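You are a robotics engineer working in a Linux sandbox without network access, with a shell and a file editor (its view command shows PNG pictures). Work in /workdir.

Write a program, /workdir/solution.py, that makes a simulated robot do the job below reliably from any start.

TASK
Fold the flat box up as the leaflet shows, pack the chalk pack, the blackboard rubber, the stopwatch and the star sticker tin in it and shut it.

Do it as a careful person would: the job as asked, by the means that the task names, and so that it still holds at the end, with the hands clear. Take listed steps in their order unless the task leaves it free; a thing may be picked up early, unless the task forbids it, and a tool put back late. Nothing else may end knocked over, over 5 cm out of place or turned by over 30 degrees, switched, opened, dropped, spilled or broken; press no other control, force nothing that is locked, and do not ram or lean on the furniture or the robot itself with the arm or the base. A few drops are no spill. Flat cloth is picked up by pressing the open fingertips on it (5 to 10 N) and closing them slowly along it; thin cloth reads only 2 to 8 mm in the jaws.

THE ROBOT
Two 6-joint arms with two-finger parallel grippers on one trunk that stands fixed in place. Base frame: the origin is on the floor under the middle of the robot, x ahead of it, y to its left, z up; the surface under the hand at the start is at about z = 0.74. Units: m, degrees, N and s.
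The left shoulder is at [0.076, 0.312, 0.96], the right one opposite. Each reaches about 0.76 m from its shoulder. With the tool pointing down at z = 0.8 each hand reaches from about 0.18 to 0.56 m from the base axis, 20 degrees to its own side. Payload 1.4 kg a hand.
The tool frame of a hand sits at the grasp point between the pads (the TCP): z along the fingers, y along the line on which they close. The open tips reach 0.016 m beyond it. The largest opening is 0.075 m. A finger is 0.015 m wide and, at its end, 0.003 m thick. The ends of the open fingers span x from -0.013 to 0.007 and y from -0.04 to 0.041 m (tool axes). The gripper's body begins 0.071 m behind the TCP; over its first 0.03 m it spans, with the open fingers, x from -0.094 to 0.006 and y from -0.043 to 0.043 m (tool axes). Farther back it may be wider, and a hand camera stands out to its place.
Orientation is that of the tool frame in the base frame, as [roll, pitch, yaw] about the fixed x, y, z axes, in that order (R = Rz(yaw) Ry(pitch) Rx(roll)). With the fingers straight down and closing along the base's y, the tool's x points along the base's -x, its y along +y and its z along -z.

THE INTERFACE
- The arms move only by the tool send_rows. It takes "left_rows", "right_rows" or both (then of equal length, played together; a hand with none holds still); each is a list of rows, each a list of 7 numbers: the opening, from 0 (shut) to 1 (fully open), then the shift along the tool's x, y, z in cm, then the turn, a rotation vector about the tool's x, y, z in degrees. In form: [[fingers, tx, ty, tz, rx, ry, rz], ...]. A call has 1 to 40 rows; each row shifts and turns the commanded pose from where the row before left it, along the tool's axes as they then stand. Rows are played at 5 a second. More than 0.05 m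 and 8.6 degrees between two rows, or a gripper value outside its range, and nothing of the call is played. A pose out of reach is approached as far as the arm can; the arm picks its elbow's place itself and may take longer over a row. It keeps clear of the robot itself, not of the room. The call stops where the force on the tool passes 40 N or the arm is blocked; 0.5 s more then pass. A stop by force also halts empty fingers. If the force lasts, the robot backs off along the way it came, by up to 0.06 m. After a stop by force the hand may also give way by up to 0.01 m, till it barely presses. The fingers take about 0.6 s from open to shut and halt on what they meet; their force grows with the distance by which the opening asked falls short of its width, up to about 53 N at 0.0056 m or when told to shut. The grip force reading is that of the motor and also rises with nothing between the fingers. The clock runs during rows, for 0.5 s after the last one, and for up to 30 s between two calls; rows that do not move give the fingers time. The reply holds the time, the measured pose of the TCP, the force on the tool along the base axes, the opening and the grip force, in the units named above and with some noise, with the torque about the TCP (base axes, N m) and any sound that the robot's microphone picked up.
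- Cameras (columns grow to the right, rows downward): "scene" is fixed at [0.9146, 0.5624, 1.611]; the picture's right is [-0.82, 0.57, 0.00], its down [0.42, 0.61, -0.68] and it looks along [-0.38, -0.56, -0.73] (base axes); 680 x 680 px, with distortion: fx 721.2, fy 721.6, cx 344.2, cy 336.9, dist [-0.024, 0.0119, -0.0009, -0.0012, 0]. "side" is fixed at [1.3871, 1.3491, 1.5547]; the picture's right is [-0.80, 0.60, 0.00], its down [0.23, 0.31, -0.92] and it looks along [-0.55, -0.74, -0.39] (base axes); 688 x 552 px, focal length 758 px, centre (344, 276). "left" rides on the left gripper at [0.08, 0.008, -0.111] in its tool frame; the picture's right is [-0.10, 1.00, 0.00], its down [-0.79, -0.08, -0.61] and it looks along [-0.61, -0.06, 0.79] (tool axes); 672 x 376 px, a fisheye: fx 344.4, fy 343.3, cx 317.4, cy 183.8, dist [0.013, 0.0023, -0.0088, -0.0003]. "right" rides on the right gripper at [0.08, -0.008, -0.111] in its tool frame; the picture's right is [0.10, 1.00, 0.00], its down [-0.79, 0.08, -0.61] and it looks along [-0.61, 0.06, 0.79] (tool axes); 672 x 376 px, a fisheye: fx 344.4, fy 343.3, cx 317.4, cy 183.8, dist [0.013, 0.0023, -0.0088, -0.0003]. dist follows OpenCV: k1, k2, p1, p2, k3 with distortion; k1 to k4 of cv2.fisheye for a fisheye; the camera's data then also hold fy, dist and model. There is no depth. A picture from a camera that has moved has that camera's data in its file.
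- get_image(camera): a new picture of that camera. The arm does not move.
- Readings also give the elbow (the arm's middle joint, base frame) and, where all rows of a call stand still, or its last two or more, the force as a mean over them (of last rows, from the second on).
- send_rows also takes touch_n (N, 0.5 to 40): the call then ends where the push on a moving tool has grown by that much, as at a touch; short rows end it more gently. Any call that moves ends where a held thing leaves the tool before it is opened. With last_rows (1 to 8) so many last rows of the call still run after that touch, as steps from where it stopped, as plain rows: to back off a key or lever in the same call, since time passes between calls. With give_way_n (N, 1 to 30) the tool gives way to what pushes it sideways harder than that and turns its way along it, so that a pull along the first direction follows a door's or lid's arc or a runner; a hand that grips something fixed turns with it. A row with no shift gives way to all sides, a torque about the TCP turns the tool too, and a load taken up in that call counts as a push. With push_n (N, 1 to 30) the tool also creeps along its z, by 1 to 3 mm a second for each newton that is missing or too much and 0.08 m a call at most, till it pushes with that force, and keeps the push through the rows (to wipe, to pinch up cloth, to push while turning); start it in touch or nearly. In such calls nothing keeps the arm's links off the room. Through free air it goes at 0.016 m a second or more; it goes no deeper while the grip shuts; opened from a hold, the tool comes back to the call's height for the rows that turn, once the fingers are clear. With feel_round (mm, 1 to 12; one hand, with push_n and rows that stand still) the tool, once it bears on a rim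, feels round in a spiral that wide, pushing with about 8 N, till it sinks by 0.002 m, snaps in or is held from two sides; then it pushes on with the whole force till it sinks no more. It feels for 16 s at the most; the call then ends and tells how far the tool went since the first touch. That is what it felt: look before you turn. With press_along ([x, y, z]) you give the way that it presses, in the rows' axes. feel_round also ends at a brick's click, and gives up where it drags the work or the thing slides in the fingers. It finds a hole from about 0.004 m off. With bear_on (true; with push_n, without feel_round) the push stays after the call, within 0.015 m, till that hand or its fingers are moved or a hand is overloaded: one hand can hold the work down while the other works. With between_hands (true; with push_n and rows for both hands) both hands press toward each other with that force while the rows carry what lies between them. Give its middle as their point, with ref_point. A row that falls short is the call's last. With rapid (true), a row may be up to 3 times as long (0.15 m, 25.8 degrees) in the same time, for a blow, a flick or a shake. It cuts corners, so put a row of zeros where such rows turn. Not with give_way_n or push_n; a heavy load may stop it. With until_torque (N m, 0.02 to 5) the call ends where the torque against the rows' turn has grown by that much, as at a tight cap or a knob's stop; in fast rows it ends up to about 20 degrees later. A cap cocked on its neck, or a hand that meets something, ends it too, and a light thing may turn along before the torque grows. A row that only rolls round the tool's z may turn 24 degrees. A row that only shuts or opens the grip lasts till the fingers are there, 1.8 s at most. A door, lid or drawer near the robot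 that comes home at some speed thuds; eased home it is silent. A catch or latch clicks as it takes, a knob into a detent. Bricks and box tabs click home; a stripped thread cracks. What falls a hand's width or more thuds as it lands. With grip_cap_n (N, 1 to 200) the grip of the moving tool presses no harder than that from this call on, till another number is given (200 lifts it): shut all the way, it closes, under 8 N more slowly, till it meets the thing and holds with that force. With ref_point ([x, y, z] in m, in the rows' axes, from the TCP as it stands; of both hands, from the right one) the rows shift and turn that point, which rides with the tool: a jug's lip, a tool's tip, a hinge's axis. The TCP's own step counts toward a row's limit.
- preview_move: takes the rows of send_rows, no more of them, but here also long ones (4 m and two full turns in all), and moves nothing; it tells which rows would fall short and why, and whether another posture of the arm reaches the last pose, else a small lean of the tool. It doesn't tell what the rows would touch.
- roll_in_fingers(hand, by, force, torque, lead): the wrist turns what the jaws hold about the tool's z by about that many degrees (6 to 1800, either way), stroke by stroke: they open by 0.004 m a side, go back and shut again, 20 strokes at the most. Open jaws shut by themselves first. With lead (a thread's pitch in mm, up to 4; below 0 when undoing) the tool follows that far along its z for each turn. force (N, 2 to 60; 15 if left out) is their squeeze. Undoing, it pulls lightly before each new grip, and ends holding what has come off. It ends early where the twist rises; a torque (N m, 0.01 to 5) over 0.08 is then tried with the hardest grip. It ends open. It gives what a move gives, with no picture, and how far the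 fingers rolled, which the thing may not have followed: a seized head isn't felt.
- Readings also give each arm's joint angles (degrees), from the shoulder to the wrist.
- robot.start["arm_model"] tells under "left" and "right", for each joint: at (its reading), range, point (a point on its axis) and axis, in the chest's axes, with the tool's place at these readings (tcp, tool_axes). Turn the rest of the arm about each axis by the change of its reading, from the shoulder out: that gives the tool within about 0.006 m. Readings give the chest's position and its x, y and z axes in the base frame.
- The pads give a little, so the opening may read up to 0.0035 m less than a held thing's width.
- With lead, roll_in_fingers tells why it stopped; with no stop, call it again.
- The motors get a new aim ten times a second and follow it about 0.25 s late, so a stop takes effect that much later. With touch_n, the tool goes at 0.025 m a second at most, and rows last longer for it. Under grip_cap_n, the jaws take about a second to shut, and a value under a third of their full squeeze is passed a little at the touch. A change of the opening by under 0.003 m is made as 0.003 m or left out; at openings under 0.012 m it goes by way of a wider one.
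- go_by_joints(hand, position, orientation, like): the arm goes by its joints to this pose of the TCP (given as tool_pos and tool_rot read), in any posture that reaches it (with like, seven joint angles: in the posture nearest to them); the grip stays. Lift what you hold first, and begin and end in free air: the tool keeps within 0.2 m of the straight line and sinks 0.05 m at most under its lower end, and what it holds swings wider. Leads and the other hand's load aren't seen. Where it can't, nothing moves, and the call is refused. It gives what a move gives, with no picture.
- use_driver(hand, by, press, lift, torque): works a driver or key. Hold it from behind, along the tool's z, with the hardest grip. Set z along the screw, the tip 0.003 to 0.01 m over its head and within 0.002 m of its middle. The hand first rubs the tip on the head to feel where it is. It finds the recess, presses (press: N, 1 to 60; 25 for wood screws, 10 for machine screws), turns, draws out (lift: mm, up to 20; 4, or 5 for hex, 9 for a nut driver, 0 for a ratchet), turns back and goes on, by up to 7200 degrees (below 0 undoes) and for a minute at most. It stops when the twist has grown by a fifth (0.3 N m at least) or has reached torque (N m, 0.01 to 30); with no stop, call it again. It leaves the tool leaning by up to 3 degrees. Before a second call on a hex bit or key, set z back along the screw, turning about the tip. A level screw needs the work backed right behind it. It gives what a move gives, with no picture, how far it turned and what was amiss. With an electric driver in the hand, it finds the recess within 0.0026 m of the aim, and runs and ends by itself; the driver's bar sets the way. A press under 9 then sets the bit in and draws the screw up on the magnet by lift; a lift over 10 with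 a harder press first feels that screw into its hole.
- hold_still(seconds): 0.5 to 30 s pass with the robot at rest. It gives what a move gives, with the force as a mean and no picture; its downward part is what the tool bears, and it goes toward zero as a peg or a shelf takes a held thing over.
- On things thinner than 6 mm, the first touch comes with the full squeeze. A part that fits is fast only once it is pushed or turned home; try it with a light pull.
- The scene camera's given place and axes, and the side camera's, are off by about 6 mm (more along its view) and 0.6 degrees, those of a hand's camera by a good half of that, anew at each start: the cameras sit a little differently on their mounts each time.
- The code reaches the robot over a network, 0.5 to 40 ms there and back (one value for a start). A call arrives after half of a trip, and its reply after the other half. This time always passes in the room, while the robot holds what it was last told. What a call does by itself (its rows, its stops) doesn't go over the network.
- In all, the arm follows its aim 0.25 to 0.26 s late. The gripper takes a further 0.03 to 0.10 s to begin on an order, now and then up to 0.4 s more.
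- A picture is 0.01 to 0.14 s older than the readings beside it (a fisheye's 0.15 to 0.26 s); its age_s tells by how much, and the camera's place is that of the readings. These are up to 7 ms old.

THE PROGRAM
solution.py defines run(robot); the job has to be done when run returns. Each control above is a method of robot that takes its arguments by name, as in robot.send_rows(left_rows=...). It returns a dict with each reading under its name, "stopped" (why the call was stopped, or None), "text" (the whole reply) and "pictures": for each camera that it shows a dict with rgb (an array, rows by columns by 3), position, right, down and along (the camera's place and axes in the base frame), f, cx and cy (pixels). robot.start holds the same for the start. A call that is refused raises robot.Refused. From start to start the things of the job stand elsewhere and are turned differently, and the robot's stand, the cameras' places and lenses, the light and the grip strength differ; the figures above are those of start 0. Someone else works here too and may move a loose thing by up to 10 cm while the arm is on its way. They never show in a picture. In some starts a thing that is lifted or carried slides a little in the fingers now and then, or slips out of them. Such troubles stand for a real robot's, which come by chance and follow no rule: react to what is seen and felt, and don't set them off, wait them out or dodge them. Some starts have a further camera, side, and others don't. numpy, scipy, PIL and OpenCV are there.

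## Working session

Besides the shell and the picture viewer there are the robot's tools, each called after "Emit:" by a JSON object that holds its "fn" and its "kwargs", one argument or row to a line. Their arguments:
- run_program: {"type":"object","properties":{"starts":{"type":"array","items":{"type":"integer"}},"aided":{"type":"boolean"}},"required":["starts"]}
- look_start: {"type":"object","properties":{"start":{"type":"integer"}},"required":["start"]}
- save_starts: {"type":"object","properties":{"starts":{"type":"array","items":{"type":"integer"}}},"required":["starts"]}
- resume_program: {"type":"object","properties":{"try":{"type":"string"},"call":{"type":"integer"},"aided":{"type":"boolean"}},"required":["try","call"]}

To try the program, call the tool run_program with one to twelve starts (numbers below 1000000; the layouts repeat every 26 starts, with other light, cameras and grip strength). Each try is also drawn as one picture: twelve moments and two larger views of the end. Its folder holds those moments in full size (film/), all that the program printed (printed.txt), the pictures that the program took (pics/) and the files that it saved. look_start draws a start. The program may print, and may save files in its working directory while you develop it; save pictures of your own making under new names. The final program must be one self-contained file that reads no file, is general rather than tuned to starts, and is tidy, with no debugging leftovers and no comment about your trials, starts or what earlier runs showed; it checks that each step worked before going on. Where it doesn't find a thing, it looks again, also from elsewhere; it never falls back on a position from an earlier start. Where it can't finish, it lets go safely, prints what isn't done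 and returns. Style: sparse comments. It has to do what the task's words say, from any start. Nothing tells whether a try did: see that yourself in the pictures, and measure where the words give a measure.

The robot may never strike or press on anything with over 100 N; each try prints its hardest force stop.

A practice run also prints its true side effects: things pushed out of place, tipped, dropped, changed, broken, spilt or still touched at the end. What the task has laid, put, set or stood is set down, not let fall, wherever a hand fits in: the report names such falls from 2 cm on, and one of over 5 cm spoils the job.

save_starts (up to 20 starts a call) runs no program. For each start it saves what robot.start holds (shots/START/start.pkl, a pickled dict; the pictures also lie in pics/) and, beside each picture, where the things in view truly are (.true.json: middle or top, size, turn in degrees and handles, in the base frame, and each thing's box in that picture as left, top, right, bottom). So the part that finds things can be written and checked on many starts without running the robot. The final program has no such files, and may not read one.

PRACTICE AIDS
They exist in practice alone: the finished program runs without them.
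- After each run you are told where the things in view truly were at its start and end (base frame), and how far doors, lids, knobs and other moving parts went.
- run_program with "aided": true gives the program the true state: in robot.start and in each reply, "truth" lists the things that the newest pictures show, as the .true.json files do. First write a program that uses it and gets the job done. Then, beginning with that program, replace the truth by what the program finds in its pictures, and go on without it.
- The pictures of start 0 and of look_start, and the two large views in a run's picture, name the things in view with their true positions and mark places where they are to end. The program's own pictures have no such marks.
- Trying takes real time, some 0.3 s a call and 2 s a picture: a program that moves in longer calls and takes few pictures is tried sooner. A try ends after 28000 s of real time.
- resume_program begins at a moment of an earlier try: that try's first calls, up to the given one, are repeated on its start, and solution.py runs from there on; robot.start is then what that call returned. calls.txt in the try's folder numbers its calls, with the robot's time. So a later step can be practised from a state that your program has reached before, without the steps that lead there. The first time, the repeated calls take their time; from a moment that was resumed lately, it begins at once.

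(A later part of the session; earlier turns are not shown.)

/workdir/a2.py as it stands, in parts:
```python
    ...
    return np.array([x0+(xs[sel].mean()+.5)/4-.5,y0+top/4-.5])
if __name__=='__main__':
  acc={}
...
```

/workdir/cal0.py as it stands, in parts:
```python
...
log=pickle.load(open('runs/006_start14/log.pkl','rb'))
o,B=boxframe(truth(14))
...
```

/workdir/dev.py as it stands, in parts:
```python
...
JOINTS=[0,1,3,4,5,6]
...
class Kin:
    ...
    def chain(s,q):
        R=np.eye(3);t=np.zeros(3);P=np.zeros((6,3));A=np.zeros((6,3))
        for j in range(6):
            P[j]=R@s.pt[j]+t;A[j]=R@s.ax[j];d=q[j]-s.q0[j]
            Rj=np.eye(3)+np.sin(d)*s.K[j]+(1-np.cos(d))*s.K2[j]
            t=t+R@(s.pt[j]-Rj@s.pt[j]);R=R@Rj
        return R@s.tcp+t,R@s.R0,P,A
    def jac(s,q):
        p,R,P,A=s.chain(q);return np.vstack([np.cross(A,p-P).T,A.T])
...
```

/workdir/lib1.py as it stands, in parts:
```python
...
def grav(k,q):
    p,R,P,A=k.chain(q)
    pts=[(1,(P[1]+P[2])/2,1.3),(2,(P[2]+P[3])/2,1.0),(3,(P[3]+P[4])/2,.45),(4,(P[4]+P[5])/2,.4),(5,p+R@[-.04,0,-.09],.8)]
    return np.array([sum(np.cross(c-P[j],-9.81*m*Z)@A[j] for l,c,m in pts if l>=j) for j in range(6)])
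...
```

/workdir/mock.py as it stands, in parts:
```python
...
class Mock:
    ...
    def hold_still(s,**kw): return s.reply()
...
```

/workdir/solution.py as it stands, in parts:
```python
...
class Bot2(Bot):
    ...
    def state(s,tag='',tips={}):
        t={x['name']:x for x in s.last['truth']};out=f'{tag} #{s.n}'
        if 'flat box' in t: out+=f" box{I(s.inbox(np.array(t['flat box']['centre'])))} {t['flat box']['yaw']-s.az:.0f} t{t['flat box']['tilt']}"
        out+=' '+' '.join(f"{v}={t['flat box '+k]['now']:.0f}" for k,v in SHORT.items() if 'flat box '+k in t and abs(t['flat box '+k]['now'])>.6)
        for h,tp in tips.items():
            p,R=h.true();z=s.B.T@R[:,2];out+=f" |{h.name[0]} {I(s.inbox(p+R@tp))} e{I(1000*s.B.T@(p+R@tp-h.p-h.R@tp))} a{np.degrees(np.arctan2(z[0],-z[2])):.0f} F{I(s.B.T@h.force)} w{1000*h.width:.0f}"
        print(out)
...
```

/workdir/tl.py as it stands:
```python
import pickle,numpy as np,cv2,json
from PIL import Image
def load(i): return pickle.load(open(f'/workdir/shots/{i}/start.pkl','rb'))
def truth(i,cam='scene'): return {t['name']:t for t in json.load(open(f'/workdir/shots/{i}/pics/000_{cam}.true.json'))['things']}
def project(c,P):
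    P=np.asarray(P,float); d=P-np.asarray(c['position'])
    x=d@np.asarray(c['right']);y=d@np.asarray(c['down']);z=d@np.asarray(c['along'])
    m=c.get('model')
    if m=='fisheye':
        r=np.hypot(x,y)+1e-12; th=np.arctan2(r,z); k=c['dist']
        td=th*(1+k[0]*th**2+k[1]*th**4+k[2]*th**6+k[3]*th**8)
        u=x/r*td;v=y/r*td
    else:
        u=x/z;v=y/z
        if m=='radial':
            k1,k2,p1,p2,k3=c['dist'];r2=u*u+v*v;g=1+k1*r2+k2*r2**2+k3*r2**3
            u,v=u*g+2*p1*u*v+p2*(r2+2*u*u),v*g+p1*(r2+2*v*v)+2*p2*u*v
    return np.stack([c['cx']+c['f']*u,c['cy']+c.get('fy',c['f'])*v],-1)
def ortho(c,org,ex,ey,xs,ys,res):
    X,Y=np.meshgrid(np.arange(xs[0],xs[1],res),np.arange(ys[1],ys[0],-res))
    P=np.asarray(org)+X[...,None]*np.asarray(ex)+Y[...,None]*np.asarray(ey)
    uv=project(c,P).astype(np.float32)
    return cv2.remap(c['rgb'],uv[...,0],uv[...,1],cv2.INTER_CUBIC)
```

View /workdir/start0/pics/000_scene.png

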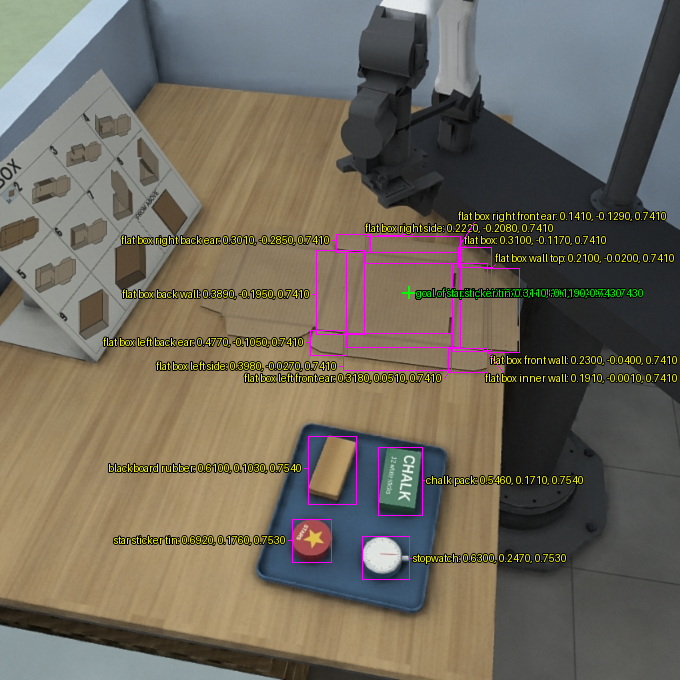

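```bash
cd /workdir; cat cal0.py; cat > /tmp/t.py <<'E'
import sys; sys.path.insert(0,'/workdir')
from tl import *
from dev import *
import pickle
np.set_printoptions(precision=5,suppress=True)
st=load(14)
for n in('right','left'):
    k=Kin(st,n);p,R,P,A=k.chain(np.radians([0,0,90,0,90,0]));print(p);print(R);print(P);print(A);print(np.degrees(k.lim).T)
    q=np.radians(st[n+'_joint angles'])[JOINTS];print(k.chain(q)[0],st[n+'_tool_pos'])
c=pickle.load(open('/workdir/cal14.pkl','rb'));print(c)
print([k for k in st if k!='pictures'])
print({k:v for k,v in st['pictures']['right'].items() if k!='rgb'})
E
python3 /tmp/t.py
```

```text
from a2 import *
res=pickle.load(open('fit14.pkl','rb'));s=load(14)
log=pickle.load(open('runs/006_start14/log.pkl','rb'))
o,B=boxframe(truth(14))
def grav(k,q):
    p,R,P,A=k.chain(q)
    pts=[(1,(P[1]+P[2])/2,1.3),(2,(P[2]+P[3])/2,1.0),(3,(P[3]+P[4])/2,.45),(4,(P[4]+P[5])/2,.4),(5,p+R@[-.04,0,-.09],.8)]
    return np.array([sum(np.cross(c-P[j],-9.81*m*Z)@A[j] for l,c,m in pts if l>=j) for j in range(6)])
out={}
for name in('right','left'):
    k=Kin(s,name);D=[]
    for e,c,m in res:
        if e['cam']!=name or len(m['d'])<65: continue
        r=e['read'];p=np.array(r[name+'_tool_pos']);R=rpy(r[name+'_tool_rot']);c0=e['pic']
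        q,_=k.ik(p,R,np.radians(r[name+'_joint angles'])[JOINTS])
        oo=o+(np.array([0,-.0007,0.0003]) if e['truth'].get('flat box',{}).get('centre',[0,0,0])[2]>.7415 else 0)
        D.append(dict(q=q,p=p,R=R,tc=R.T@(c0['position']-p),Rc=R.T@camR(c0),m=m,c=c,o=oo,g=grav(k,q)))
    c=s['pictures'][name] if name=='right' else log[0]['pic'];r=s if name=='right' else log[0]['read']
    p=np.array(r[name+'_tool_pos']);R=rpy(r[name+'_tool_rot'])
    tips=[tip(c,project(c,p+R@[.006,sg*.0385,.012])) for sg in(-1,1)];print(tips)
    def cam(x,d):
        p,R,_,_=k.chain(d['q']+x[:6]+x[12:18]*d['g']);c=dict(d['c']);c['position']=p+R@(d['tc']+x[6:9]);M=R@rv(x[9:12])@d['Rc']
        c['right'],c['down'],c['along']=M.T
        return c,p,R
    def ft(x):
        c,p,R=cam(x,D[0]);return np.concatenate([project(c,p+R@[.007,sg*.0385,.0115])-u for sg,u in zip((-1,1),tips)])/.5
    f=lambda x:np.concatenate([((project(cam(x,d)[0],d['o']+d['m']['S']@B.T)-d['m']['uv'])*d['m']['n']).sum(1)*d['m']['w']*.2 for d in D]+[ft(x),x[:6]/.03,x[6:9]/.004,x[9:12]/.006,x[12:18]/[1e-4,.001,.002,.01,.03,.01]])
    r=least_squares(f,np.zeros(18),x_scale=.01,loss='soft_l1',f_scale=1);x=r.x
    print(name,'cost %.1f'%r.cost,'dq',np.round(np.degrees(x[:6]),2),'cam',np.round(x[6:9]*1000,1),np.round(np.degrees(x[9:12]),2),'sag',np.round(np.degrees(x[12:18]),2),ft(x).round(1))
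    out[name]=x
pickle.dump(out,open('cal14.pkl','wb'))
[ 0.56532 -0.30013  1.24002]
[[-0.00001 -0.0001   1.     ]
 [-0.00002  1.       0.0001 ]
 [-1.      -0.00002 -0.00001]]
[[ 0.06    -0.3001   0.9191 ]
 [ 0.07997 -0.30008  0.96   ]
 [ 0.08005 -0.30007  1.22402]
 [ 0.32498 -0.30009  1.28399]
 [ 0.399   -0.30007  1.32356]
 [ 0.43429 -0.30006  1.28405]]
[[ 0.       0.       1.     ]
 [ 0.       1.       0.     ]
 [ 0.       1.      -0.     ]
 [ 0.       1.      -0.     ]
 [-0.00003  0.      -1.     ]
 [ 1.       0.0001  -0.00001]]
[[-148.  -88.    2.  -88.    2. -118.]
 [ 173.  118.  175.   88.  178.  118.]]
[ 0.31533 -0.10644  0.9533 ] [0.3151, -0.1065, 0.9532]
[0.56533 0.29986 1.23999]
[[ 0.       0.00015  1.     ]
 [-0.00001  1.      -0.00015]
 [-1.      -0.00001  0.     ]]
[[0.06    0.2999  0.9191 ]
 [0.08003 0.29992 0.96   ]
 [0.07998 0.2999  1.22397]
 [0.32499 0.29989 1.284  ]
 [0.399   0.29993 1.32348]
 [0.4343  0.29988 1.28402]]
[[ 0.       0.      -1.     ]
 [ 0.00005  1.       0.     ]
 [ 0.00005  1.      -0.     ]
 [ 0.00005  1.      -0.     ]
 [-0.00002  0.       1.     ]
 [-1.       0.00015 -0.     ]]
[[-148.  -88.    2.  -88.    2. -118.]
 [ 173.  118.  175.   88.  178.  118.]]
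[0.3544  0.17381 0.9535 ] [0.354, 0.1739, 0.9535]
{'right': array([ 0.0103 ,  0.00187,  0.0015 ,  0.00108,  0.04097,  0.04529,
       -0.00267,  0.00545,  0.00497,  0.00035, -0.00618,  0.00455,
       -0.     ,  0.00004, -0.00016,  0.01211,  0.02847,  0.00018]), 'left': array([-0.02311,  0.03227, -0.02653,  0.02024, -0.0212 ,  0.00693,
       -0.00417,  0.00016,  0.00315,  0.00092, -0.00202,  0.00177,
       -0.     , -0.00105,  0.00215,  0.01347,  0.05007,  0.00177])}
['stopped', 'text', 'time_s', 'left_tool_pos', 'left_tool_rot', 'left_ft_force', 'left_torque', 'left_grip_width', 'left_gripper_force', 'left_joint angles', 'left_elbow', 'right_tool_pos', 'right_tool_rot', 'right_ft_force', 'right_torque', 'right_grip_width', 'right_gripper_force', 'right_joint angles', 'right_elbow', 'chest position', 'chest axes', 'arm_model']
{'position': array([ 0.2352, -0.1159,  1.0648]), 'right': array([-0.1035,  0.9946,  0.0111]), 'down': array([0.7851, 0.0749, 0.6148]), 'along': array([ 0.6106,  0.0725, -0.7886]), 'f': 344.4, 'cx': 317.4, 'cy': 183.8, 'fy': 343.3, 'dist': array([ 0.013 ,  0.0023, -0.0088, -0.0003]), 'model': 'fisheye', 'age_s': 0.188}
```

```bash
cd /workdir; cat > core.py <<'E'
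import numpy as np
import cv2
from scipy import ndimage
from scipy.optimize import least_squares
from scipy.spatial.transform import Rotation

X, Y, Z = np.eye(3)
MM = 0.001


def turn(axis, degrees):
    return spin(np.asarray(axis, float) * np.radians(degrees))


def spin(v):
    return cv2.Rodrigues(np.asarray(v, float))[0]


def unspin(R):
    return Rotation.from_matrix(R).as_rotvec()


def unit(v):
    return v / np.linalg.norm(v, axis=-1, keepdims=True)


def heading(degrees):
    return np.array([np.cos(np.radians(degrees)), np.sin(np.radians(degrees)), 0])


def wrap(degrees, period=360):
    return (degrees + period / 2) % period - period / 2


def attitude(camera, lean=0, toward=0):
    """Fingers down, camera side at one azimuth, then the wrist leaning toward another."""
    upright = np.column_stack([heading(camera), heading(camera - 90), -Z])
    return turn(heading(toward + 90), lean) @ upright


# ---------------------------------------------------------------- arm model

LOW = np.radians([-148, -88, 2, -88, 2, -118])
HIGH = np.radians([173, 118, 175, 88, 178, 118])
UPPER, FORE, CRANK = 0.264, np.hypot(0.245, 0.06), np.arctan2(0.06, 0.245)
WRIST = np.array([0.044, 0, 0.1663])
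STIFFNESS = np.array([80, 80, 80, 20, 12, 12.0])
BACKLASH = np.radians([0.2, 0.7, 0.5, 0.3, 0.35, 0.35])
TIP = np.array([0, 0, 0.0145])
SPAN = 0.075


def forward(side, q):
    """TCP, tool axes, and a point on and the axis of each joint; side is 1 for the left arm."""
    out = np.array([np.cos(q[0]), -side * np.sin(q[0]), 0])
    across = np.array([-out[1], out[0], 0])

    def link(pitch):
        return out * np.cos(pitch) - Z * np.sin(pitch)

    base = np.array([0.06, 0.3 * side, 0.96])
    shoulder = base + 0.02 * out
    elbow = shoulder + UPPER * link(q[1] - np.pi / 2)
    knuckle = elbow + FORE * link(q[1] + q[2] - np.pi / 2 - CRANK)
    pitch = q[1] + q[2] + q[3] - np.pi / 2
    ahead, under = link(pitch), link(pitch + np.pi / 2)
    wrist = knuckle + 0.074 * ahead
    z = ahead * np.sin(q[4]) - side * across * np.cos(q[4])
    y = across * np.sin(q[4]) + side * ahead * np.cos(q[4])
    c, s = np.cos(q[5]), -side * np.sin(q[5])
    R = np.column_stack([c * under + s * y, c * y - s * under, z])
    points = np.array([base, shoulder, elbow, knuckle, wrist, wrist])
    axes = np.array([-side * Z, across, across, across, -side * under, -side * z])
    return wrist + R @ WRIST, R, points, axes


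def inverse(side, p, R):
    """Joint angles and the margin in degrees to the nearest limit, for any stack of poses."""
    d = p - R @ WRIST - [0.06, 0.3 * side, 0.96]
    azimuth = np.arctan2(d[..., 1], d[..., 0])
    out = np.stack([np.cos(azimuth), np.sin(azimuth), 0 * azimuth], -1)
    across = np.stack([-out[..., 1], out[..., 0], 0 * azimuth], -1)
    x, z = R[..., 0], R[..., 2]
    pitch = np.arctan2(-z[..., 2], (z * out).sum(-1))
    r = np.hypot(d[..., 0], d[..., 1]) - 0.02 - 0.074 * np.cos(pitch)
    h = d[..., 2] + 0.074 * np.sin(pitch)
    cosine = (r * r + h * h - UPPER ** 2 - FORE ** 2) / (2 * UPPER * FORE)
    bend = np.arccos(np.clip(cosine, -1, 1))
    lift = np.arctan2(r, h) - np.arctan2(FORE * np.sin(bend), UPPER + FORE * np.cos(bend))
    under = -out * np.sin(pitch)[..., None] - Z * np.cos(pitch)[..., None]
    roll = np.arctan2((np.cross(z, under) * x).sum(-1), (under * x).sum(-1))
    q = np.stack([-side * azimuth, lift, bend + CRANK, pitch + np.pi / 2 - lift - bend - CRANK,
                  np.arccos(np.clip(-side * (z * across).sum(-1), -1, 1)), -side * roll], -1)
    margin = np.degrees(np.minimum(q - LOW, HIGH - q).min(-1))
    stretch = np.where(cosine < 1, np.degrees(bend) - 20, -20 - 200 * (cosine - 1))
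    return q, np.minimum(margin, stretch)


def jacobian(side, q):
    p, _, points, axes = forward(side, q)
    return np.vstack([np.cross(axes, p - points).T, axes.T])


def weight_torques(side, q):
    p, R, points, axes = forward(side, q)
    centres = np.vstack([(points[1:5] + points[2:]) / 2, p + R @ [-0.04, 0, -0.09]])
    loads = 9.81 * np.array([1.3, 1.0, 0.45, 0.4, 0.8])
    levers = np.cross(centres[None] - points[:, None], -Z) @ axes[:, :, None]
    return np.triu(levers[..., 0], -1) @ loads


class Aim:
    """Where the tool's point `at` is to be, with the opening and the force to push with."""

    def __init__(self, p, R, width=0.0, force=(0, 0, 0), at=TIP):
        self.p, self.R, self.width = np.array(p, float), R, width
        self.force, self.at = np.array(force, float), np.array(at, float)

    @property
    def tcp(self):
        return self.p - self.R @ self.at

    def but(self, by=(0, 0, 0), **changes):
        fields = dict(vars(self), **changes)
        return Aim(**dict(fields, p=fields['p'] + np.asarray(by)))

    def toward(self, goal, step, degrees):
        start = self.tcp + self.R @ goal.at
        w = unspin(self.R.T @ goal.R)
        n = int(np.ceil(max(np.linalg.norm(goal.p - start) / step, np.degrees(np.linalg.norm(w)) / degrees,
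                            np.linalg.norm(goal.force - self.force) / 6, 0.5)))
        return [Aim(start + (goal.p - start) * t, self.R @ spin(w * t), self.width + (goal.width - self.width) * t,
                    self.force + (goal.force - self.force) * t, goal.at) for t in np.arange(1, n + 1) / n]


class Arm:
    def __init__(self, bot, name):
        self.bot, self.name = bot, name
        self.side = 1 if name == 'left' else -1
        self.errors = np.zeros(18)
        self.adopt(self.width)

    def read(self, key):
        return np.array(self.bot.reply[f'{self.name}_{key}'])

    @property
    def width(self):
        return float(self.read('grip_width'))

    def read_pose(self):
        return self.read('tool_pos'), Rotation.from_euler('xyz', self.read('tool_rot'), degrees=True).as_matrix()

    def joints(self):
        return inverse(self.side, *self.read_pose())[0]

    def offsets(self, q):
        return self.errors[:6] + self.errors[12:] * weight_torques(self.side, q)

    def pose(self):
        q = self.joints()
        return forward(self.side, q + self.offsets(q))[:2]

    def tip(self, at=TIP):
        p, R = self.pose()
        return p + R @ at

    def adopt(self, width):
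        """Take the measured pose as the commanded one, as the robot does after a stop."""
        self.q, self.slack = self.joints(), np.zeros(6)
        self.command = self.read_pose()
        self.aim = Aim(self.tip(), self.pose()[1], width)

    def motor_joints(self, aim):
        q = inverse(self.side, aim.tcp, aim.R)[0]
        return q - self.offsets(q - self.errors[:6])

    def command_for(self, aim):
        q = self.motor_joints(aim)
        self.slack = np.clip(self.slack + (q - self.q) / np.radians(0.25), -1, 1)
        self.q, self.aim = q, aim
        torques = jacobian(self.side, q).T @ np.r_[aim.force, np.cross(aim.R @ aim.at, aim.force)]
        return forward(self.side, q + self.slack * BACKLASH + torques / STIFFNESS)[:2]

    def trace(self, aims, step, degrees):
        path = [self.aim]
        for aim in aims:
            path += path[-1].toward(aim, step, degrees)
        return path[1:]

    def move(self, *aims, **options):
        return self.bot.move({self: aims}, **options)

    def jump(self, aim):
        q = self.motor_joints(aim)
        p, R = forward(self.side, q)[:2]
        self.bot.call('go_by_joints', hand=self.name, position=p.tolist(),
                      orientation=Rotation.from_matrix(R).as_euler('xyz', degrees=True).tolist(),
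                      like=np.insert(np.degrees(q), 2, 0).tolist())
        self.q, self.slack, self.command = q, np.zeros(6), (p, R)
        self.aim = aim.but(width=self.aim.width, force=np.zeros(3))


class Bot:
    def __init__(self, robot):
        self.robot, self.reply = robot, robot.start
        self.left, self.right = Arm(self, 'left'), Arm(self, 'right')

    def call(self, control, **arguments):
        reply = getattr(self.robot, control)(**arguments)
        if 'left_tool_pos' in reply:
            self.reply = reply
        return reply

    def wait(self, seconds):
        while seconds >= 0.5:
            self.call('hold_still', seconds=float(min(seconds, 30)))
            seconds -= 30

    def rows(self, paths):
        rows = {arm: [] for arm in paths}
        for i in range(max(map(len, paths.values()))):
            goals = {arm: arm.command_for(path[min(i, len(path) - 1)]) for arm, path in paths.items()}
            steps = {arm: (p - arm.command[0], unspin(arm.command[1].T @ R)) for arm, (p, R) in goals.items()}
            n = int(np.ceil(max(max(np.linalg.norm(d) / 0.048, np.linalg.norm(w) / 0.145, 1) for d, w in steps.values())))
            for arm, (d, w) in steps.items():
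                for _ in range(n):
                    p, R = arm.command
                    grip = float(np.clip(arm.aim.width / SPAN, 0, 1))
                    rows[arm].append([grip, *(100 * R.T @ d / n).tolist(), *np.degrees(w / n).tolist()])
                    arm.command = p + d / n, R @ spin(w / n)
        return rows

    def move(self, aims, step=0.02, degrees=6, **options):
        rows = self.rows({arm: arm.trace(path, step, degrees) for arm, path in aims.items()})
        for i in range(0, max(map(len, rows.values())), 40):
            part = {f'{arm.name}_rows': r[i:i + 40] for arm, r in rows.items()}
            self.check(part)
            if self.call('send_rows', **part, **options)['stopped']:
                for arm in rows:
                    arm.adopt(arm.aim.width)
                return False
        return True
E
cat > devbot.py <<'E'

import pickle
SHORT={'left side':'Ls','right side':'Rs','left front ear':'LF','right front ear':'RF','left back ear':'LB','right back ear':'RB','front wall':'F','wall top':'T','inner wall':'I','back wall':'B','lid':'lid','lid flap':'tuck','left lid wing':'Lw','right lid wing':'Rw'}
I=lambda v:'('+','.join('%d'%round(x) for x in v)+')'
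class Dev(Bot):
    def __init__(s,robot,n,base=0):
        s.n=base;s.log=[];s.angles={};s.robot=robot
        s.reply=robot.start if 'left_tool_pos' in robot.start else robot.hold_still(seconds=.5)
        s.note(s.reply)
        s.left,s.right=Arm(s,'left'),Arm(s,'right')
        cal=pickle.load(open(f'/workdir/cal{n}.pkl','rb'))
        for a in(s.left,s.right): a.errors=cal[a.name];a.adopt(a.width if a.width>.004 else 0)
        s.locate()
    def note(s,r):
        s.truth={x['name']:x for x in r.get('truth',[])}
        if 'flat box' in s.truth: s.tbox=s.truth['flat box']
    def call(s,control,**kw):
        r=Bot.call(s,control,**kw);s.n+=control!='preview_move' or PREVIEW_COUNTS
        if r.get('truth'): s.note(r)
        if r.get('stopped'): print('  stopped',s.n,r['stopped'])
        return r
    def check(s,part):
        t=s.call('preview_move',**part)['text']
        if 'short' in t: print('  SHORT',s.n,t[t.index('('):][:110],t[:40])
    def locate(s):
        t=s.truth;s.o=np.array(s.tbox['centre']);s.o[2]=.74;s.yaw=s.tbox['yaw']
        if 'flat box back wall' in t and 'flat box front wall' in t:
            d=np.array(t['flat box back wall']['pivot'])-t['flat box front wall']['pivot'];s.yaw=np.degrees(np.arctan2(d[1],d[0]))-90
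        s.B=turn(Z,s.yaw)
    def A(s,p,R,w=0,F=(0,0,0),side=0):
        at=TIP if side==0 else TIP+Y*side*w/2000
        return Aim(s.o+s.B@np.array(p,float)/1000,s.B@R,w/1000,s.B@np.array(F,float),at)
    def inbox(s,p): return 1000*s.B.T@(p-s.o)
    def ang(s,k):
        k={v:n for n,v in SHORT.items()}[k];return s.truth.get('flat box '+k,{'now':np.nan})['now']
    def st(s,tag='',*arms):
        t=s.truth;out=f"{tag} #{s.n} t{s.reply['time_s']:.0f}"
        if 'flat box' in t: out+=f" box{I(s.inbox(np.array(t['flat box']['centre'])))} {wrap(t['flat box']['yaw']-s.yaw):.0f} t{t['flat box']['tilt']}"
        out+=' '+' '.join(f"{v}={t['flat box '+k]['now']:.0f}" for k,v in SHORT.items() if 'flat box '+k in t and abs(t['flat box '+k]['now'])>1.6)
        for h in arms: out+=f" |{h.name[0]} {I(s.inbox(h.tip(h.aim.at)))} e{I(1000*s.B.T@(h.tip(h.aim.at)-h.aim.p))} F{I(s.B.T@h.read('ft_force'))} w{1000*h.width:.0f}"
        print(out)
    def pic(s,cam,tag=''):
        p=s.call('get_image',camera=cam)['pictures'][cam]
        s.log.append(dict(n=s.n,cam=cam,pic=p,truth=s.truth,tag=tag,read={k:v for k,v in s.reply.items() if k not in('pictures','truth','text')}))
        return p
    def dump(s): pickle.dump(s.log,open('log.pkl','wb'))
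PREVIEW_COUNTS=True
E
cat > /tmp/t.py <<'E'
import sys; sys.path.insert(0,'/workdir')
from tl import load
import dev,core,numpy as np,time
st=load(14);rng=np.random.default_rng(0)
for n,side in(('right',-1),('left',1)):
    k=dev.Kin(st,n);e=[]
    for i in range(200):
        q=rng.uniform([-1,-.3,.8,-1.2,.4,-2],[1,1.,2.4,1.2,2.7,2])
        p,R,P,A=k.chain(q);p2,R2,P2,A2=core.forward(side,q)
        q2,m=core.inverse(side,p2,R2)
        e.append([np.abs(p-p2).max(),np.abs(R-R2).max(),np.abs(A-A2).max(),np.abs(q2-q).max(),np.abs(k.jac(q)-core.jacobian(side,q)).max()])
    print(np.max(e,0),np.median(e,0))
    print(core.weight_torques(side,q))
    exec(open('/workdir/lib1.py').read().split('DEAD')[0],dev.__dict__);print(dev.grav(k,q))
print(core.attitude(180),core.attitude(180,20,90))
t=time.time()
for i in range(1000): core.forward(side,q)
print(time.time()-t)
E
python3 /tmp/t.py; tail -3 runs/021_start14/calls.txt; head -5 runs/021_start14/calls.txt;  sed -n 60,72p runs/020_start14/calls.txt | cut -c1-150
```

```text
[1.84332921e-04 1.03820794e-04 1.02924429e-04 3.55271368e-15
 1.64360739e-04] [9.84181739e-05 8.86410126e-05 8.50317708e-05 4.44089210e-16
 9.74054065e-05]
[ 0.00000000e+00  6.71903011e+00  6.54705015e+00  1.61634853e+00
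 -1.29050171e-03  3.09309564e-02]
[ 0.00000000e+00  6.76410432e+00  6.58949629e+00  1.66041355e+00
 -1.94710336e-03  3.11643061e-02]
[1.88206009e-04 1.45697922e-04 1.45697922e-04 3.21964677e-15
 1.45697922e-04] [1.15033235e-04 1.15596689e-04 1.15300662e-04 4.44089210e-16
 1.15740333e-04]
[ 0.00000000e+00  5.81751251e+00  6.56634620e+00  1.57019072e+00
  3.48357393e-02 -3.99473237e-03]
[ 0.00000000e+00  5.83909843e+00  6.58949162e+00  1.59268257e+00
  3.88245537e-02 -3.98655990e-03]
[[-1.0000000e+00  6.1232340e-17  0.0000000e+00]
 [ 1.2246468e-16  1.0000000e+00  0.0000000e+00]
 [ 0.0000000e+00  0.0000000e+00 -1.0000000e+00]] [[-1.00000000e+00  5.38468161e-17 -4.18853874e-17]
 [ 1.22464680e-16  9.39692621e-01 -3.42020143e-01]
 [-5.39715030e-33 -3.42020143e-01 -9.39692621e-01]]
0.04023432731628418
103 152.6 s preview_move
104 155.1 s send_rows
105 155.1 s get_image
1 1.1 s go_by_joints
2 2.0 s go_by_joints
3 2.0 s preview_move
4 4.2 s send_rows
5 4.2 s preview_move
60 79.2 s send_rows
61 79.2 s preview_move
62 81.2 s send_rows
63 81.3 s preview_move
64 84.2 s send_rows
65 84.3 s preview_move
66 91.1 s send_rows
67 91.1 s get_image
68 91.2 s get_image
```

```bash
cd /workdir; cat > mock.py <<'E'
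import sys,runpy,pickle,numpy as np,os,json,glob
from tl import load,truth
from core import *
import core
def rpy(a): return Rotation.from_euler('xyz',a,degrees=True).as_matrix()
class Mock:
    class Refused(Exception): pass
    def __init__(s,n,pose=None):
        s.start=load(n);t={}
        for c in('side','left','right','scene'): t.update(truth(n,c))
        if pose:
            t['flat box']['centre']=[pose[0],pose[1],.741];t['flat box']['yaw']=pose[2];t.pop('flat box back wall',0)
        s.start['truth']=list(t.values());s.st={}
        for h in('left','right'): s.st[h]=[np.array(s.start[h+'_tool_pos']),rpy(s.start[h+'_tool_rot']),1]
        s.t=0
    def reply(s):
        r=dict(s.start);r['time_s']=s.t
        for h,(p,R,g) in s.st.items():
            r[h+'_tool_pos']=p.tolist();r[h+'_tool_rot']=Rotation.from_matrix(R).as_euler('xyz',degrees=True).tolist();r[h+'_grip_width']=g*.075
        return r
    def chk(s,h,seq):
        m=[inverse(1 if h=='left' else -1,p,R) for p,R in seq];i=np.argmin([x[1] for x in m])
        if m[i][1]<0: print('  REACH',h,'row',i,'/',len(m),seq[i][0].round(3),np.degrees(m[i][0]).round(),m[i][1].round())
    def send_rows(s,**kw):
        for h in s.st:
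            seq=[]
            for row in kw.get(h+'_rows',[]):
                p,R,g=s.st[h];row=np.array(row)
                assert np.linalg.norm(row[1:4])<=5 and np.linalg.norm(row[4:])<=8.6,row
                p=p+R@row[1:4]/100;R=R@spin(np.radians(row[4:]));s.st[h]=[p,R,row[0]];seq.append((p,R))
            if seq: s.chk(h,seq);n=len(seq)
        s.t+=.2*n+.5
        return s.reply()
    def go_by_joints(s,hand,position,orientation,**kw):
        s.st[hand][:2]=np.array(position),rpy(orientation);s.chk(hand,[s.st[hand][:2]]);return s.reply()
    def hold_still(s,seconds): s.t+=seconds;return s.reply()
    def preview_move(s,**kw): return dict(text='',stopped=None)
    def get_image(s,camera): return dict(pictures=s.start['pictures'],truth=s.start['truth'])
if __name__=='__main__':
    import builtins;pr=builtins.print
    m=Mock(int(sys.argv[1]),list(map(float,sys.argv[2:])));g=runpy.run_path('solution.py');f=g['run'];os.makedirs('/tmp/mock',exist_ok=True);os.chdir('/tmp/mock')
    if 'Dev' in g:
        def st(s,tag='',*a): pr(tag,end='; ')
        g['Dev'].st=st
    f(m);print('MOCK END',m.t)
E
cat > steps.py <<'E'

def hold(b,arm,p,R,N=24):
    return [b.A((p[0],p[1],12),R),b.A((p[0],p[1],3),R),b.A((p[0],p[1],3),R,F=(0,0,-N))]
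def unhold(arm,h=.09):
    a=arm.aim.but(force=np.zeros(3));return [a,a.but(Z*.012),a.but(Z*h)]
def push(b,hinge,out,L,th,R0,F,h=13,lean=None):
    lean=np.clip(65-th,-10,40) if lean is None else lean
    t,m=np.radians(th),np.radians(max(th,90-lean))
    u=lambda a:out*np.cos(a)+Z*np.sin(a);v=lambda a:-out*np.sin(a)+Z*np.cos(a)
    return b.A(np.array(hinge)+L*u(t)-h*u(m)-4.5*v(m),turn(np.cross(Z,out),lean)@R0,0,F*v(t))
E
cat > e5.py <<'E'
def run(robot):
    b=Dev(robot,14,66);L,R=b.left,b.right;A=b.A
    try:
        R.move(R.aim.but(width=.04),R.aim.but(width=.04),R.aim.but(width=.04),R.aim.but(width=.04));R.move(R.aim.but(-.05*R.aim.R[:,2]+.03*Z));b.locate();b.st('free')
        for s,P,H,RP,RH,hp,top,wait in((1,R,L,attitude(-90),turn(Y,-15)@attitude(-90,25,-90),(-45,-40),133,28),(-1,L,R,attitude(-90,20,-90),turn(Y,20)@attitude(-90),(45,30),100,120)):
            k='Rs' if s>0 else 'Ls';a0=b.ang(k);a0=27 if not a0>20 else a0;hinge=(s*101.5,10*s,1.4)
            f=lambda th,F:push(b,hinge,s*X,49.3,th,RP,F)
            st=f(a0,0).but(b.B@(s*X)*.012)
            b.move({H:[A((*hp,100),RH)],P:[st.but(Z*.08)]},step=.03,degrees=8)
            b.move({H:hold(b,H,hp,RH),P:[st]},step=.012);b.st('hold',P,H)
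            P.move(*[f(a,min(8,(a-a0)/4)) for a in np.linspace(a0,top,int((top-a0)/6))]);b.st('top',P)
            b.wait(wait);b.st('held',P)
            P.move(*[f(a,max(0,(a-85)/8)) for a in np.linspace(top,72,7)]);b.st('rest',P)
            b.move({P:unhold(P),H:unhold(H)});b.st('off')
        b.pic('left');b.pic('right');b.pic('scene')
    finally: b.dump()
E
cat core.py devbot.py steps.py e5.py > solution.py; python3 mock.py 14 .386 -.151 -133
```

```text
  REACH right row 3 / 4 [ 0.314 -0.104  1.032] [33. 21. 68. 91. 89. 33.] -3.0
free; hold; top; held; rest; off;   REACH left row 3 / 4 [ 0.482 -0.033  0.843] [27. 73. 29. 66. 49. -7.] -5.0
  REACH left row 0 / 13 [ 0.482 -0.033  0.832] [27. 72. 33. 62. 49. -7.] -1.0
hold; top; held; rest; off; MOCK END 178.79999999999998
```

```bash
cd /workdir; sed -i 's/attitude(-90,20,-90),turn(Y,20)/attitude(-90,30,-90),turn(Y,20)/' e5.py; cat core.py devbot.py steps.py e5.py > solution.py; python3 mock.py 14 .386 -.151 -133
```

```text
  REACH right row 3 / 4 [ 0.314 -0.104  1.032] [33. 21. 68. 91. 89. 33.] -3.0
free; hold; top; held; rest; off; hold; top; held; rest; off; MOCK END 178.79999999999998
```

Emit:
{"fn": "resume_program", "kwargs": {
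  "try": "020_start14",
  "call": 66,
  "aided": true
}}

```text
start 14: the program ran to its end; ended at 270 s after 32 calls; force stops 1, the hardest at 40 N; side effects: none; picture: runs/022_start14/film.png
truly, at the start (base frame, m): flat box middle [0.364, -0.112, 0.741], turned -132.0 degrees; chalk pack middle [0.488, 0.113, 0.754], turned 51.0 degrees; flat box inside top [0.366, -0.113, 0.743], turned -132.0 degrees; blackboard rubber middle [0.558, 0.051, 0.754], turned 44.0 degrees; stopwatch middle [0.563, 0.197, 0.753], turned 58.0 degrees; star sticker tin middle [0.633, 0.132, 0.753], turned 33.0 degrees; flat box front wall middle [0.282, -0.038, 0.741], turned to -0.0 degrees (shut 90.0, open 0.0); flat box right side middle [0.28, -0.206, 0.741], turned to 0.0 degrees (shut 90.0, open 0.0); flat box wall top middle [0.261, -0.019, 0.741], turned to -0.0 degrees (shut 90.0, open 0.0); flat box left front ear middle [0.365, 0.057, 0.741], turned to -0.0 degrees (shut 90.0, open 0.0); flat box right front ear middle [0.196, -0.131, 0.741], turned to -0.0 degrees (shut 90.0, open 0.0); flat box inner wall middle [0.241, -0.001, 0.741], turned to -0.0 degrees (shut 90.0, open 0.0); flat box back wall middle [0.447, -0.187, 0.741], turned to -0.0 degrees (shut 90.0, open 0.0); flat box left side middle [0.449, -0.018, 0.741], turned to 0.0 degrees (shut 90.0, open 0.0); flat box right back ear middle [0.362, -0.28, 0.741], turned to 0.0 degrees (shut 90.0, open 0.0); desk things tray middle [0.558, 0.119, 0.746], turned 48.0 degrees
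truly, at the end (base frame, m): flat box middle [0.37, -0.175, 0.741], turned -128.0 degrees; chalk pack middle [0.488, 0.113, 0.754], turned 51.0 degrees; flat box inside top [0.372, -0.176, 0.743], turned -128.0 degrees; blackboard rubber middle [0.558, 0.051, 0.754], turned 44.0 degrees; stopwatch middle [0.563, 0.197, 0.753], turned 58.0 degrees; star sticker tin middle [0.633, 0.132, 0.753], turned 33.0 degrees; flat box left side middle [0.444, -0.08, 0.758], turned to 40.7 degrees (shut 90.0, open 0.0); flat box left front ear middle [0.356, -0.011, 0.758], turned to 0.7 degrees (shut 90.0, open 0.0); flat box right side middle [0.305, -0.258, 0.766], turned to 80.2 degrees (shut 90.0, open 0.0); flat box back wall middle [0.458, -0.243, 0.743], turned to 3.4 degrees (shut 90.0, open 0.0); flat box left back ear middle [0.532, -0.148, 0.757], turned to -0.4 degrees (shut 90.0, open 0.0); flat box right back ear middle [0.392, -0.327, 0.766], turned to -1.3 degrees (shut 90.0, open 0.0); flat box front wall middle [0.283, -0.106, 0.742], turned to 0.0 degrees (shut 90.0, open 0.0); flat box right front ear middle [0.216, -0.189, 0.766], turned to -1.3 degrees (shut 90.0, open 0.0); flat box lid middle [0.541, -0.308, 0.746], turned to -2.1 degrees (shut 90.0, open 0.0); flat box wall top middle [0.261, -0.089, 0.742], turned to -0.0 degrees (shut 90.0, open 0.0)
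truly, parts that move: flat box front wall turns from 90 (shut) to 0 (open) degrees: -0 at the start, -0 to 0.2 on the way, 0 at the end; flat box right side turns from 90 (shut) to 0 (open) degrees: 0 at the start, 0 to 135.1 on the way, 80.2 at the end; flat box wall top turns from 90 (shut) to 0 (open) degrees: -0 at the start, -0 to -0 on the way, -0 at the end; flat box left front ear turns from 90 (shut) to 0 (open) degrees: -0 at the start, -0 to 0.8 on the way, 0.7 at the end; flat box right front ear turns from 90 (shut) to 0 (open) degrees: -0 at the start, -1.7 to -0 on the way, -1.3 at the end; flat box inner wall turns from 90 (shut) to 0 (open) degrees: -0 at the start, -0 to -0 on the way, -0 at the end; flat box back wall turns from 90 (shut) to 0 (open) degrees: -0 at the start, -0 to 3.4 on the way, 3.4 at the end; flat box left side turns from 90 (shut) to 0 (open) degrees: 0 at the start, 0 to 41.2 on the way, 40.7 at the end
free #70 t94 box(0,0,1) 0 t0 Ls=27 Rs=64 B=3
hold #74 t99 box(0,0,1) 0 t0 Ls=27 Rs=64 B=3 |r (145,8,20) e(6,-2,-12) F(-1,0,3) w0 |l (-47,-49,-3) e(-2,-9,-6) F(-1,-1,26) w0
top #76 t102 box(0,0,1) 0 t0 Ls=27 Rs=133 RB=-4 B=3 |r (85,8,21) e(5,-2,-10) F(7,-1,5) w0
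held #77 t131 box(0,0,1) 0 t0 Ls=27 Rs=135 RF=-2 RB=-4 B=3 |r (84,8,21) e(4,-2,-10) F(5,-1,4) w0
rest #79 t133 box(0,0,1) 0 t0 Ls=27 Rs=80 B=2 |r (127,8,24) e(4,-2,-12) F(-4,3,-1) w0
off #81 t135 box(0,0,1) 0 t0 Ls=27 Rs=80 B=2
hold #85 t140 box(1,0,1) 0 t0 Ls=24 Rs=80 B=3 |l (-155,-7,18) e(-2,3,7) F(0,0,2) w0 |r (57,25,-5) e(12,-5,-8) F(6,-2,37) w0
  stopped 87 stopped in row 14 (right hand): the force on the tool passed its limit at 40 N (the readings are from after the stop); the commanded pose is now the measured one
top #87 t143 box(26,5,1) 4 t0 Ls=41 Rs=80 B=3 |l (-112,-9,43) e(0,0,0) F(-1,1,0) w0
held #91 t265 box(26,5,1) 4 t0 Ls=41 Rs=80 B=3 |l (-110,-8,44) e(2,1,1) F(0,0,0) w0
rest #93 t268 box(26,5,1) 4 t0 Ls=41 Rs=80 B=3 |l (-119,-8,38) e(4,2,2) F(0,5,0) w0
off #95 t270 box(26,5,1) 4 t0 Ls=41 Rs=80 B=3 lid=-2
```

```bash
cd /workdir
python3 - <<'E'
s=open('devbot.py').read()
s=s.replace("def __init__(s,robot,n,base=0):\n        s.n=base;","def __init__(s,robot,n,base=0,run=None):\n        s.n=base;s.states={};")
s=s.replace("        s.locate()\n    def note","""        s.locate()
        if run and not hasattr(robot,'st'):
            s.states={k:v for k,v in pickle.load(open(f'/workdir/runs/{run}/state.pkl','rb')).items() if k<=base}
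            for a,(c,aim,q,sl) in zip((s.left,s.right),s.states[base]): a.command,a.aim,a.q,a.slack=c,Aim(**aim),q,sl
    def keep(s):
        if hasattr(s,'left'): s.states[s.n]=[(a.command,vars(a.aim),a.q,a.slack) for a in(s.left,s.right)]
    def note""")
s=s.replace("        r=Bot.call(s,control,**kw);","        s.keep() if s.n not in s.states else 0\n        r=Bot.call(s,control,**kw);")
s=s.replace("        t=s.truth;out=f\"{tag}","        s.keep();t=s.truth;out=f\"{tag}")
s=s.replace("def dump(s): pickle.dump(s.log,open('log.pkl','wb'))","def dump(s): pickle.dump(s.log,open('log.pkl','wb'));pickle.dump(s.states,open('state.pkl','wb'))")
s=s.replace("        s.keep() if s.n not in s.states else 0\n","")
open('devbot.py','w').write(s)
s=open('e5.py').read()
s=s.replace("b.locate();b.st('free')","b.locate();R.jump(R.aim);L.jump(L.aim.but(-.05*Z));b.st('free',L,R)")
s=s.replace(",133,28),",",133,90),").replace(",100,120)",",100,90)")
open('e5.py','w').write(s)
E
cat core.py devbot.py steps.py e5.py > solution.py; python3 mock.py 14 .386 -.151 -133
```

```text
  REACH right row 3 / 4 [ 0.314 -0.104  1.032] [33. 21. 68. 91. 89. 33.] -3.0
  REACH right row 0 / 1 [ 0.314 -0.105  1.033] [33. 20. 69. 91. 89. 33.] -3.0
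free; hold; top; held; rest; off; hold; top; held; rest; off; MOCK END 210.79999999999998
```

Emit:
{"fn": "resume_program", "kwargs": {
  "try": "020_start14",
  "call": 66,
  "aided": true
}}

```text
start 14: the program ran to its end; ended at 305 s after 35 calls; force stops 0; side effects: none; picture: runs/023_start14/film.png
truly, at the start (base frame, m): flat box middle [0.364, -0.112, 0.741], turned -132.0 degrees; chalk pack middle [0.488, 0.113, 0.754], turned 51.0 degrees; flat box inside top [0.366, -0.113, 0.743], turned -132.0 degrees; blackboard rubber middle [0.558, 0.051, 0.754], turned 44.0 degrees; stopwatch middle [0.563, 0.197, 0.753], turned 58.0 degrees; star sticker tin middle [0.633, 0.132, 0.753], turned 33.0 degrees; flat box front wall middle [0.282, -0.038, 0.741], turned to -0.0 degrees (shut 90.0, open 0.0); flat box right side middle [0.28, -0.206, 0.741], turned to 0.0 degrees (shut 90.0, open 0.0); flat box wall top middle [0.261, -0.019, 0.741], turned to -0.0 degrees (shut 90.0, open 0.0); flat box left front ear middle [0.365, 0.057, 0.741], turned to -0.0 degrees (shut 90.0, open 0.0); flat box right front ear middle [0.196, -0.131, 0.741], turned to -0.0 degrees (shut 90.0, open 0.0); flat box inner wall middle [0.241, -0.001, 0.741], turned to -0.0 degrees (shut 90.0, open 0.0); flat box back wall middle [0.447, -0.187, 0.741], turned to -0.0 degrees (shut 90.0, open 0.0); flat box left side middle [0.449, -0.018, 0.741], turned to 0.0 degrees (shut 90.0, open 0.0); flat box right back ear middle [0.362, -0.28, 0.741], turned to 0.0 degrees (shut 90.0, open 0.0); desk things tray middle [0.558, 0.119, 0.746], turned 48.0 degrees
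truly, at the end (base frame, m): flat box middle [0.383, -0.155, 0.741], turned -132.0 degrees; chalk pack middle [0.488, 0.113, 0.754], turned 51.0 degrees; flat box inside top [0.384, -0.157, 0.743], turned -132.0 degrees; blackboard rubber middle [0.558, 0.051, 0.754], turned 44.0 degrees; stopwatch middle [0.563, 0.197, 0.753], turned 58.0 degrees; star sticker tin middle [0.633, 0.132, 0.753], turned 33.0 degrees; flat box right side middle [0.313, -0.234, 0.766], turned to 81.3 degrees (shut 90.0, open 0.0); flat box left side middle [0.455, -0.076, 0.765], turned to 76.6 degrees (shut 90.0, open 0.0); flat box right back ear middle [0.395, -0.308, 0.766], turned to -1.3 degrees (shut 90.0, open 0.0); flat box back wall middle [0.466, -0.23, 0.742], turned to 2.2 degrees (shut 90.0, open 0.0); flat box left front ear middle [0.371, -0.001, 0.765], turned to 0.4 degrees (shut 90.0, open 0.0); flat box left back ear middle [0.538, -0.149, 0.765], turned to -1.4 degrees (shut 90.0, open 0.0); flat box right front ear middle [0.229, -0.159, 0.766], turned to -0.9 degrees (shut 90.0, open 0.0); flat box front wall middle [0.3, -0.081, 0.742], turned to 0.0 degrees (shut 90.0, open 0.0); flat box wall top middle [0.28, -0.063, 0.742], turned to -0.0 degrees (shut 90.0, open 0.0); flat box lid middle [0.545, -0.3, 0.743], turned to -2.2 degrees (shut 90.0, open 0.0)
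truly, parts that move: flat box front wall turns from 90 (shut) to 0 (open) degrees: -0 at the start, -0 to 0.2 on the way, 0 at the end; flat box right side turns from 90 (shut) to 0 (open) degrees: 0 at the start, 0 to 136.7 on the way, 81.3 at the end; flat box wall top turns from 90 (shut) to 0 (open) degrees: -0 at the start, -0 to -0 on the way, -0 at the end; flat box left front ear turns from 90 (shut) to 0 (open) degrees: -0 at the start, -0 to 0.8 on the way, 0.4 at the end; flat box right front ear turns from 90 (shut) to 0 (open) degrees: -0 at the start, -4.4 to -0 on the way, -0.9 at the end; flat box inner wall turns from 90 (shut) to 0 (open) degrees: -0 at the start, -0 to -0 on the way, -0 at the end; flat box back wall turns from 90 (shut) to 0 (open) degrees: -0 at the start, -0 to 2.9 on the way, 2.2 at the end; flat box left side turns from 90 (shut) to 0 (open) degrees: 0 at the start, 0 to 129.2 on the way, 76.6 at the end
free #72 t96 box(0,0,1) 0 t0 Ls=27 Rs=64 B=3 |l (-188,-2,95) e(-1,4,12) F(0,2,3) w0 |r (98,25,93) e(4,-1,-6) F(1,0,-2) w40
hold #76 t101 box(0,0,1) 0 t0 Ls=27 Rs=64 B=3 |r (140,8,32) e(1,-2,-1) F(0,0,3) w0 |l (-45,-48,-3) e(0,-8,-6) F(-2,-2,28) w0
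top #78 t104 box(0,0,1) 0 t0 Ls=27 Rs=135 RB=-4 B=3 |r (72,9,33) e(-8,-1,2) F(7,-2,4) w0
held #81 t195 box(0,0,1) 0 t0 Ls=27 Rs=137 RF=-4 RB=-4 B=3 |r (71,10,32) e(-9,0,1) F(3,0,4) w0
rest #83 t197 box(0,0,1) 0 t0 Ls=27 Rs=81 B=2 |r (122,8,35) e(0,-2,-1) F(-4,2,-2) w0
off #85 t200 box(1,1,1) 0 t0 Ls=27 Rs=81 B=2
hold #89 t204 box(3,1,1) 0 t0 Ls=23 Rs=81 B=3 |l (-154,-10,11) e(-1,0,0) F(0,0,2) w0 |r (52,25,-2) e(7,-5,-5) F(2,-1,27) w0
top #91 t209 box(3,1,1) 0 t0 Ls=116 Rs=81 LB=-2 B=2 |l (-81,-10,38) e(18,0,0) F(-5,-1,1) w0
held #94 t300 box(3,1,1) 0 t0 Ls=129 Rs=81 LB=-3 B=2 |l (-73,-11,35) e(26,-1,-3) F(-4,-1,3) w0
rest #96 t303 box(2,1,1) 0 t0 Ls=77 Rs=81 B=2 |l (-123,-13,31) e(0,-3,-5) F(0,-1,0) w0
off #98 t305 box(2,1,1) 0 t0 Ls=77 Rs=81 B=2 lid=-2
```

```bash
cd /workdir
cat >> steps.py <<'E'
def finger_points():
    h=np.arange(0,60,2.)
    t=np.interp(h,[0,20,30,50,70],[2.3,5.5,10,22,28]);x=-5-h*np.interp(h,[0,70],[.9,1.28])
    return np.concatenate([np.c_[xx+0*h,s*t,-h] for xx in(6,x) for s in(-1,1)])
FP=finger_points()
def touch(b,p,n,R,up,room,F):
    """tip near p (on the flap's middle plane); n = push direction; the flap reaches `room` further along up"""
    P=FP@R.T;ok=P@up<room+.5
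    return b.A(p-n*((P[ok]@n).max()+1.5),R,0,F*n)
def ear(b,s,sy,ths,ph,R,F,r=33,depth=14):
    t,f=np.radians(ths),np.radians(ph);u=np.array([s*np.cos(t),0,np.sin(t)]);v=np.array([-s*np.sin(t),0,np.cos(t)])
    e=Y*sy*np.cos(f)+v*np.sin(f);n=-Y*sy*np.sin(f)+v*np.cos(f)
    return touch(b,np.array([s*101.5,sy*83.2,1.4])+u*(48-depth)+e*r,n,R,u,depth,F)
E
cat > e6.py <<'E'
def run(robot):
    b=Dev(robot,14,98,'023_start14');L,R=b.left,b.right;A=b.A
    try:
        b.pic('left');b.pic('right')
        HL=(L,(-35,-40),turn(Y,-10)@attitude(-90,25,-90));HR=(R,(45,30),turn(Y,15)@attitude(-90))
        for k,s,sy,P,RP,(H,hp,RH),top,wait in(('RF',1,-1,R,attitude(0),HL,150,0),('RB',1,1,R,attitude(-45),HL,150,0),('LB',-1,1,R,attitude(-45,20,0),(L,(-20,-50),attitude(-90,30,-90)),150,0),('LF',-1,-1,L,attitude(-110,15,-120),HR,150,0)):
            ths=b.ang('Rs' if s>0 else 'Ls')
            f=lambda ph,F:ear(b,s,sy,ths+15*np.cos(np.radians(ph))*F/2.3,ph,RP,F)
            st=f(0,0).but(b.B@(s*X)*.008)
            b.move({H:[A((*hp,100),RH)],P:[st.but(Z*.07)]},step=.03,degrees=8)
            b.move({H:hold(b,H,hp,RH),P:[st]},step=.012);b.st('hold '+k,P,H)
            for lo,hi in((0,50),(50,100),(100,top)):
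                P.move(*[f(a,min(2.3,a/10)) for a in np.linspace(lo,hi,6)]);b.st('to %d'%hi,P)
            b.wait(wait)
            P.move(*[f(a,max(0,(a-75)/35)) for a in np.linspace(top,60,7)])
            b.move({P:unhold(P,.07),H:unhold(H)});b.st('off')
        b.pic('left');b.pic('right');b.pic('scene')
    finally: b.dump()
E
cat core.py devbot.py steps.py e6.py > solution.py; python3 mock.py 14 .383 -.155 -132
```

```text
hold RF; to 50; to 100; to 150; off; hold RB; to 50; to 100; to 150; off; hold LB; to 50; to 100; to 150; off; hold LF; to 50; to 100; to 150; off; MOCK END 62.800000000000004
```

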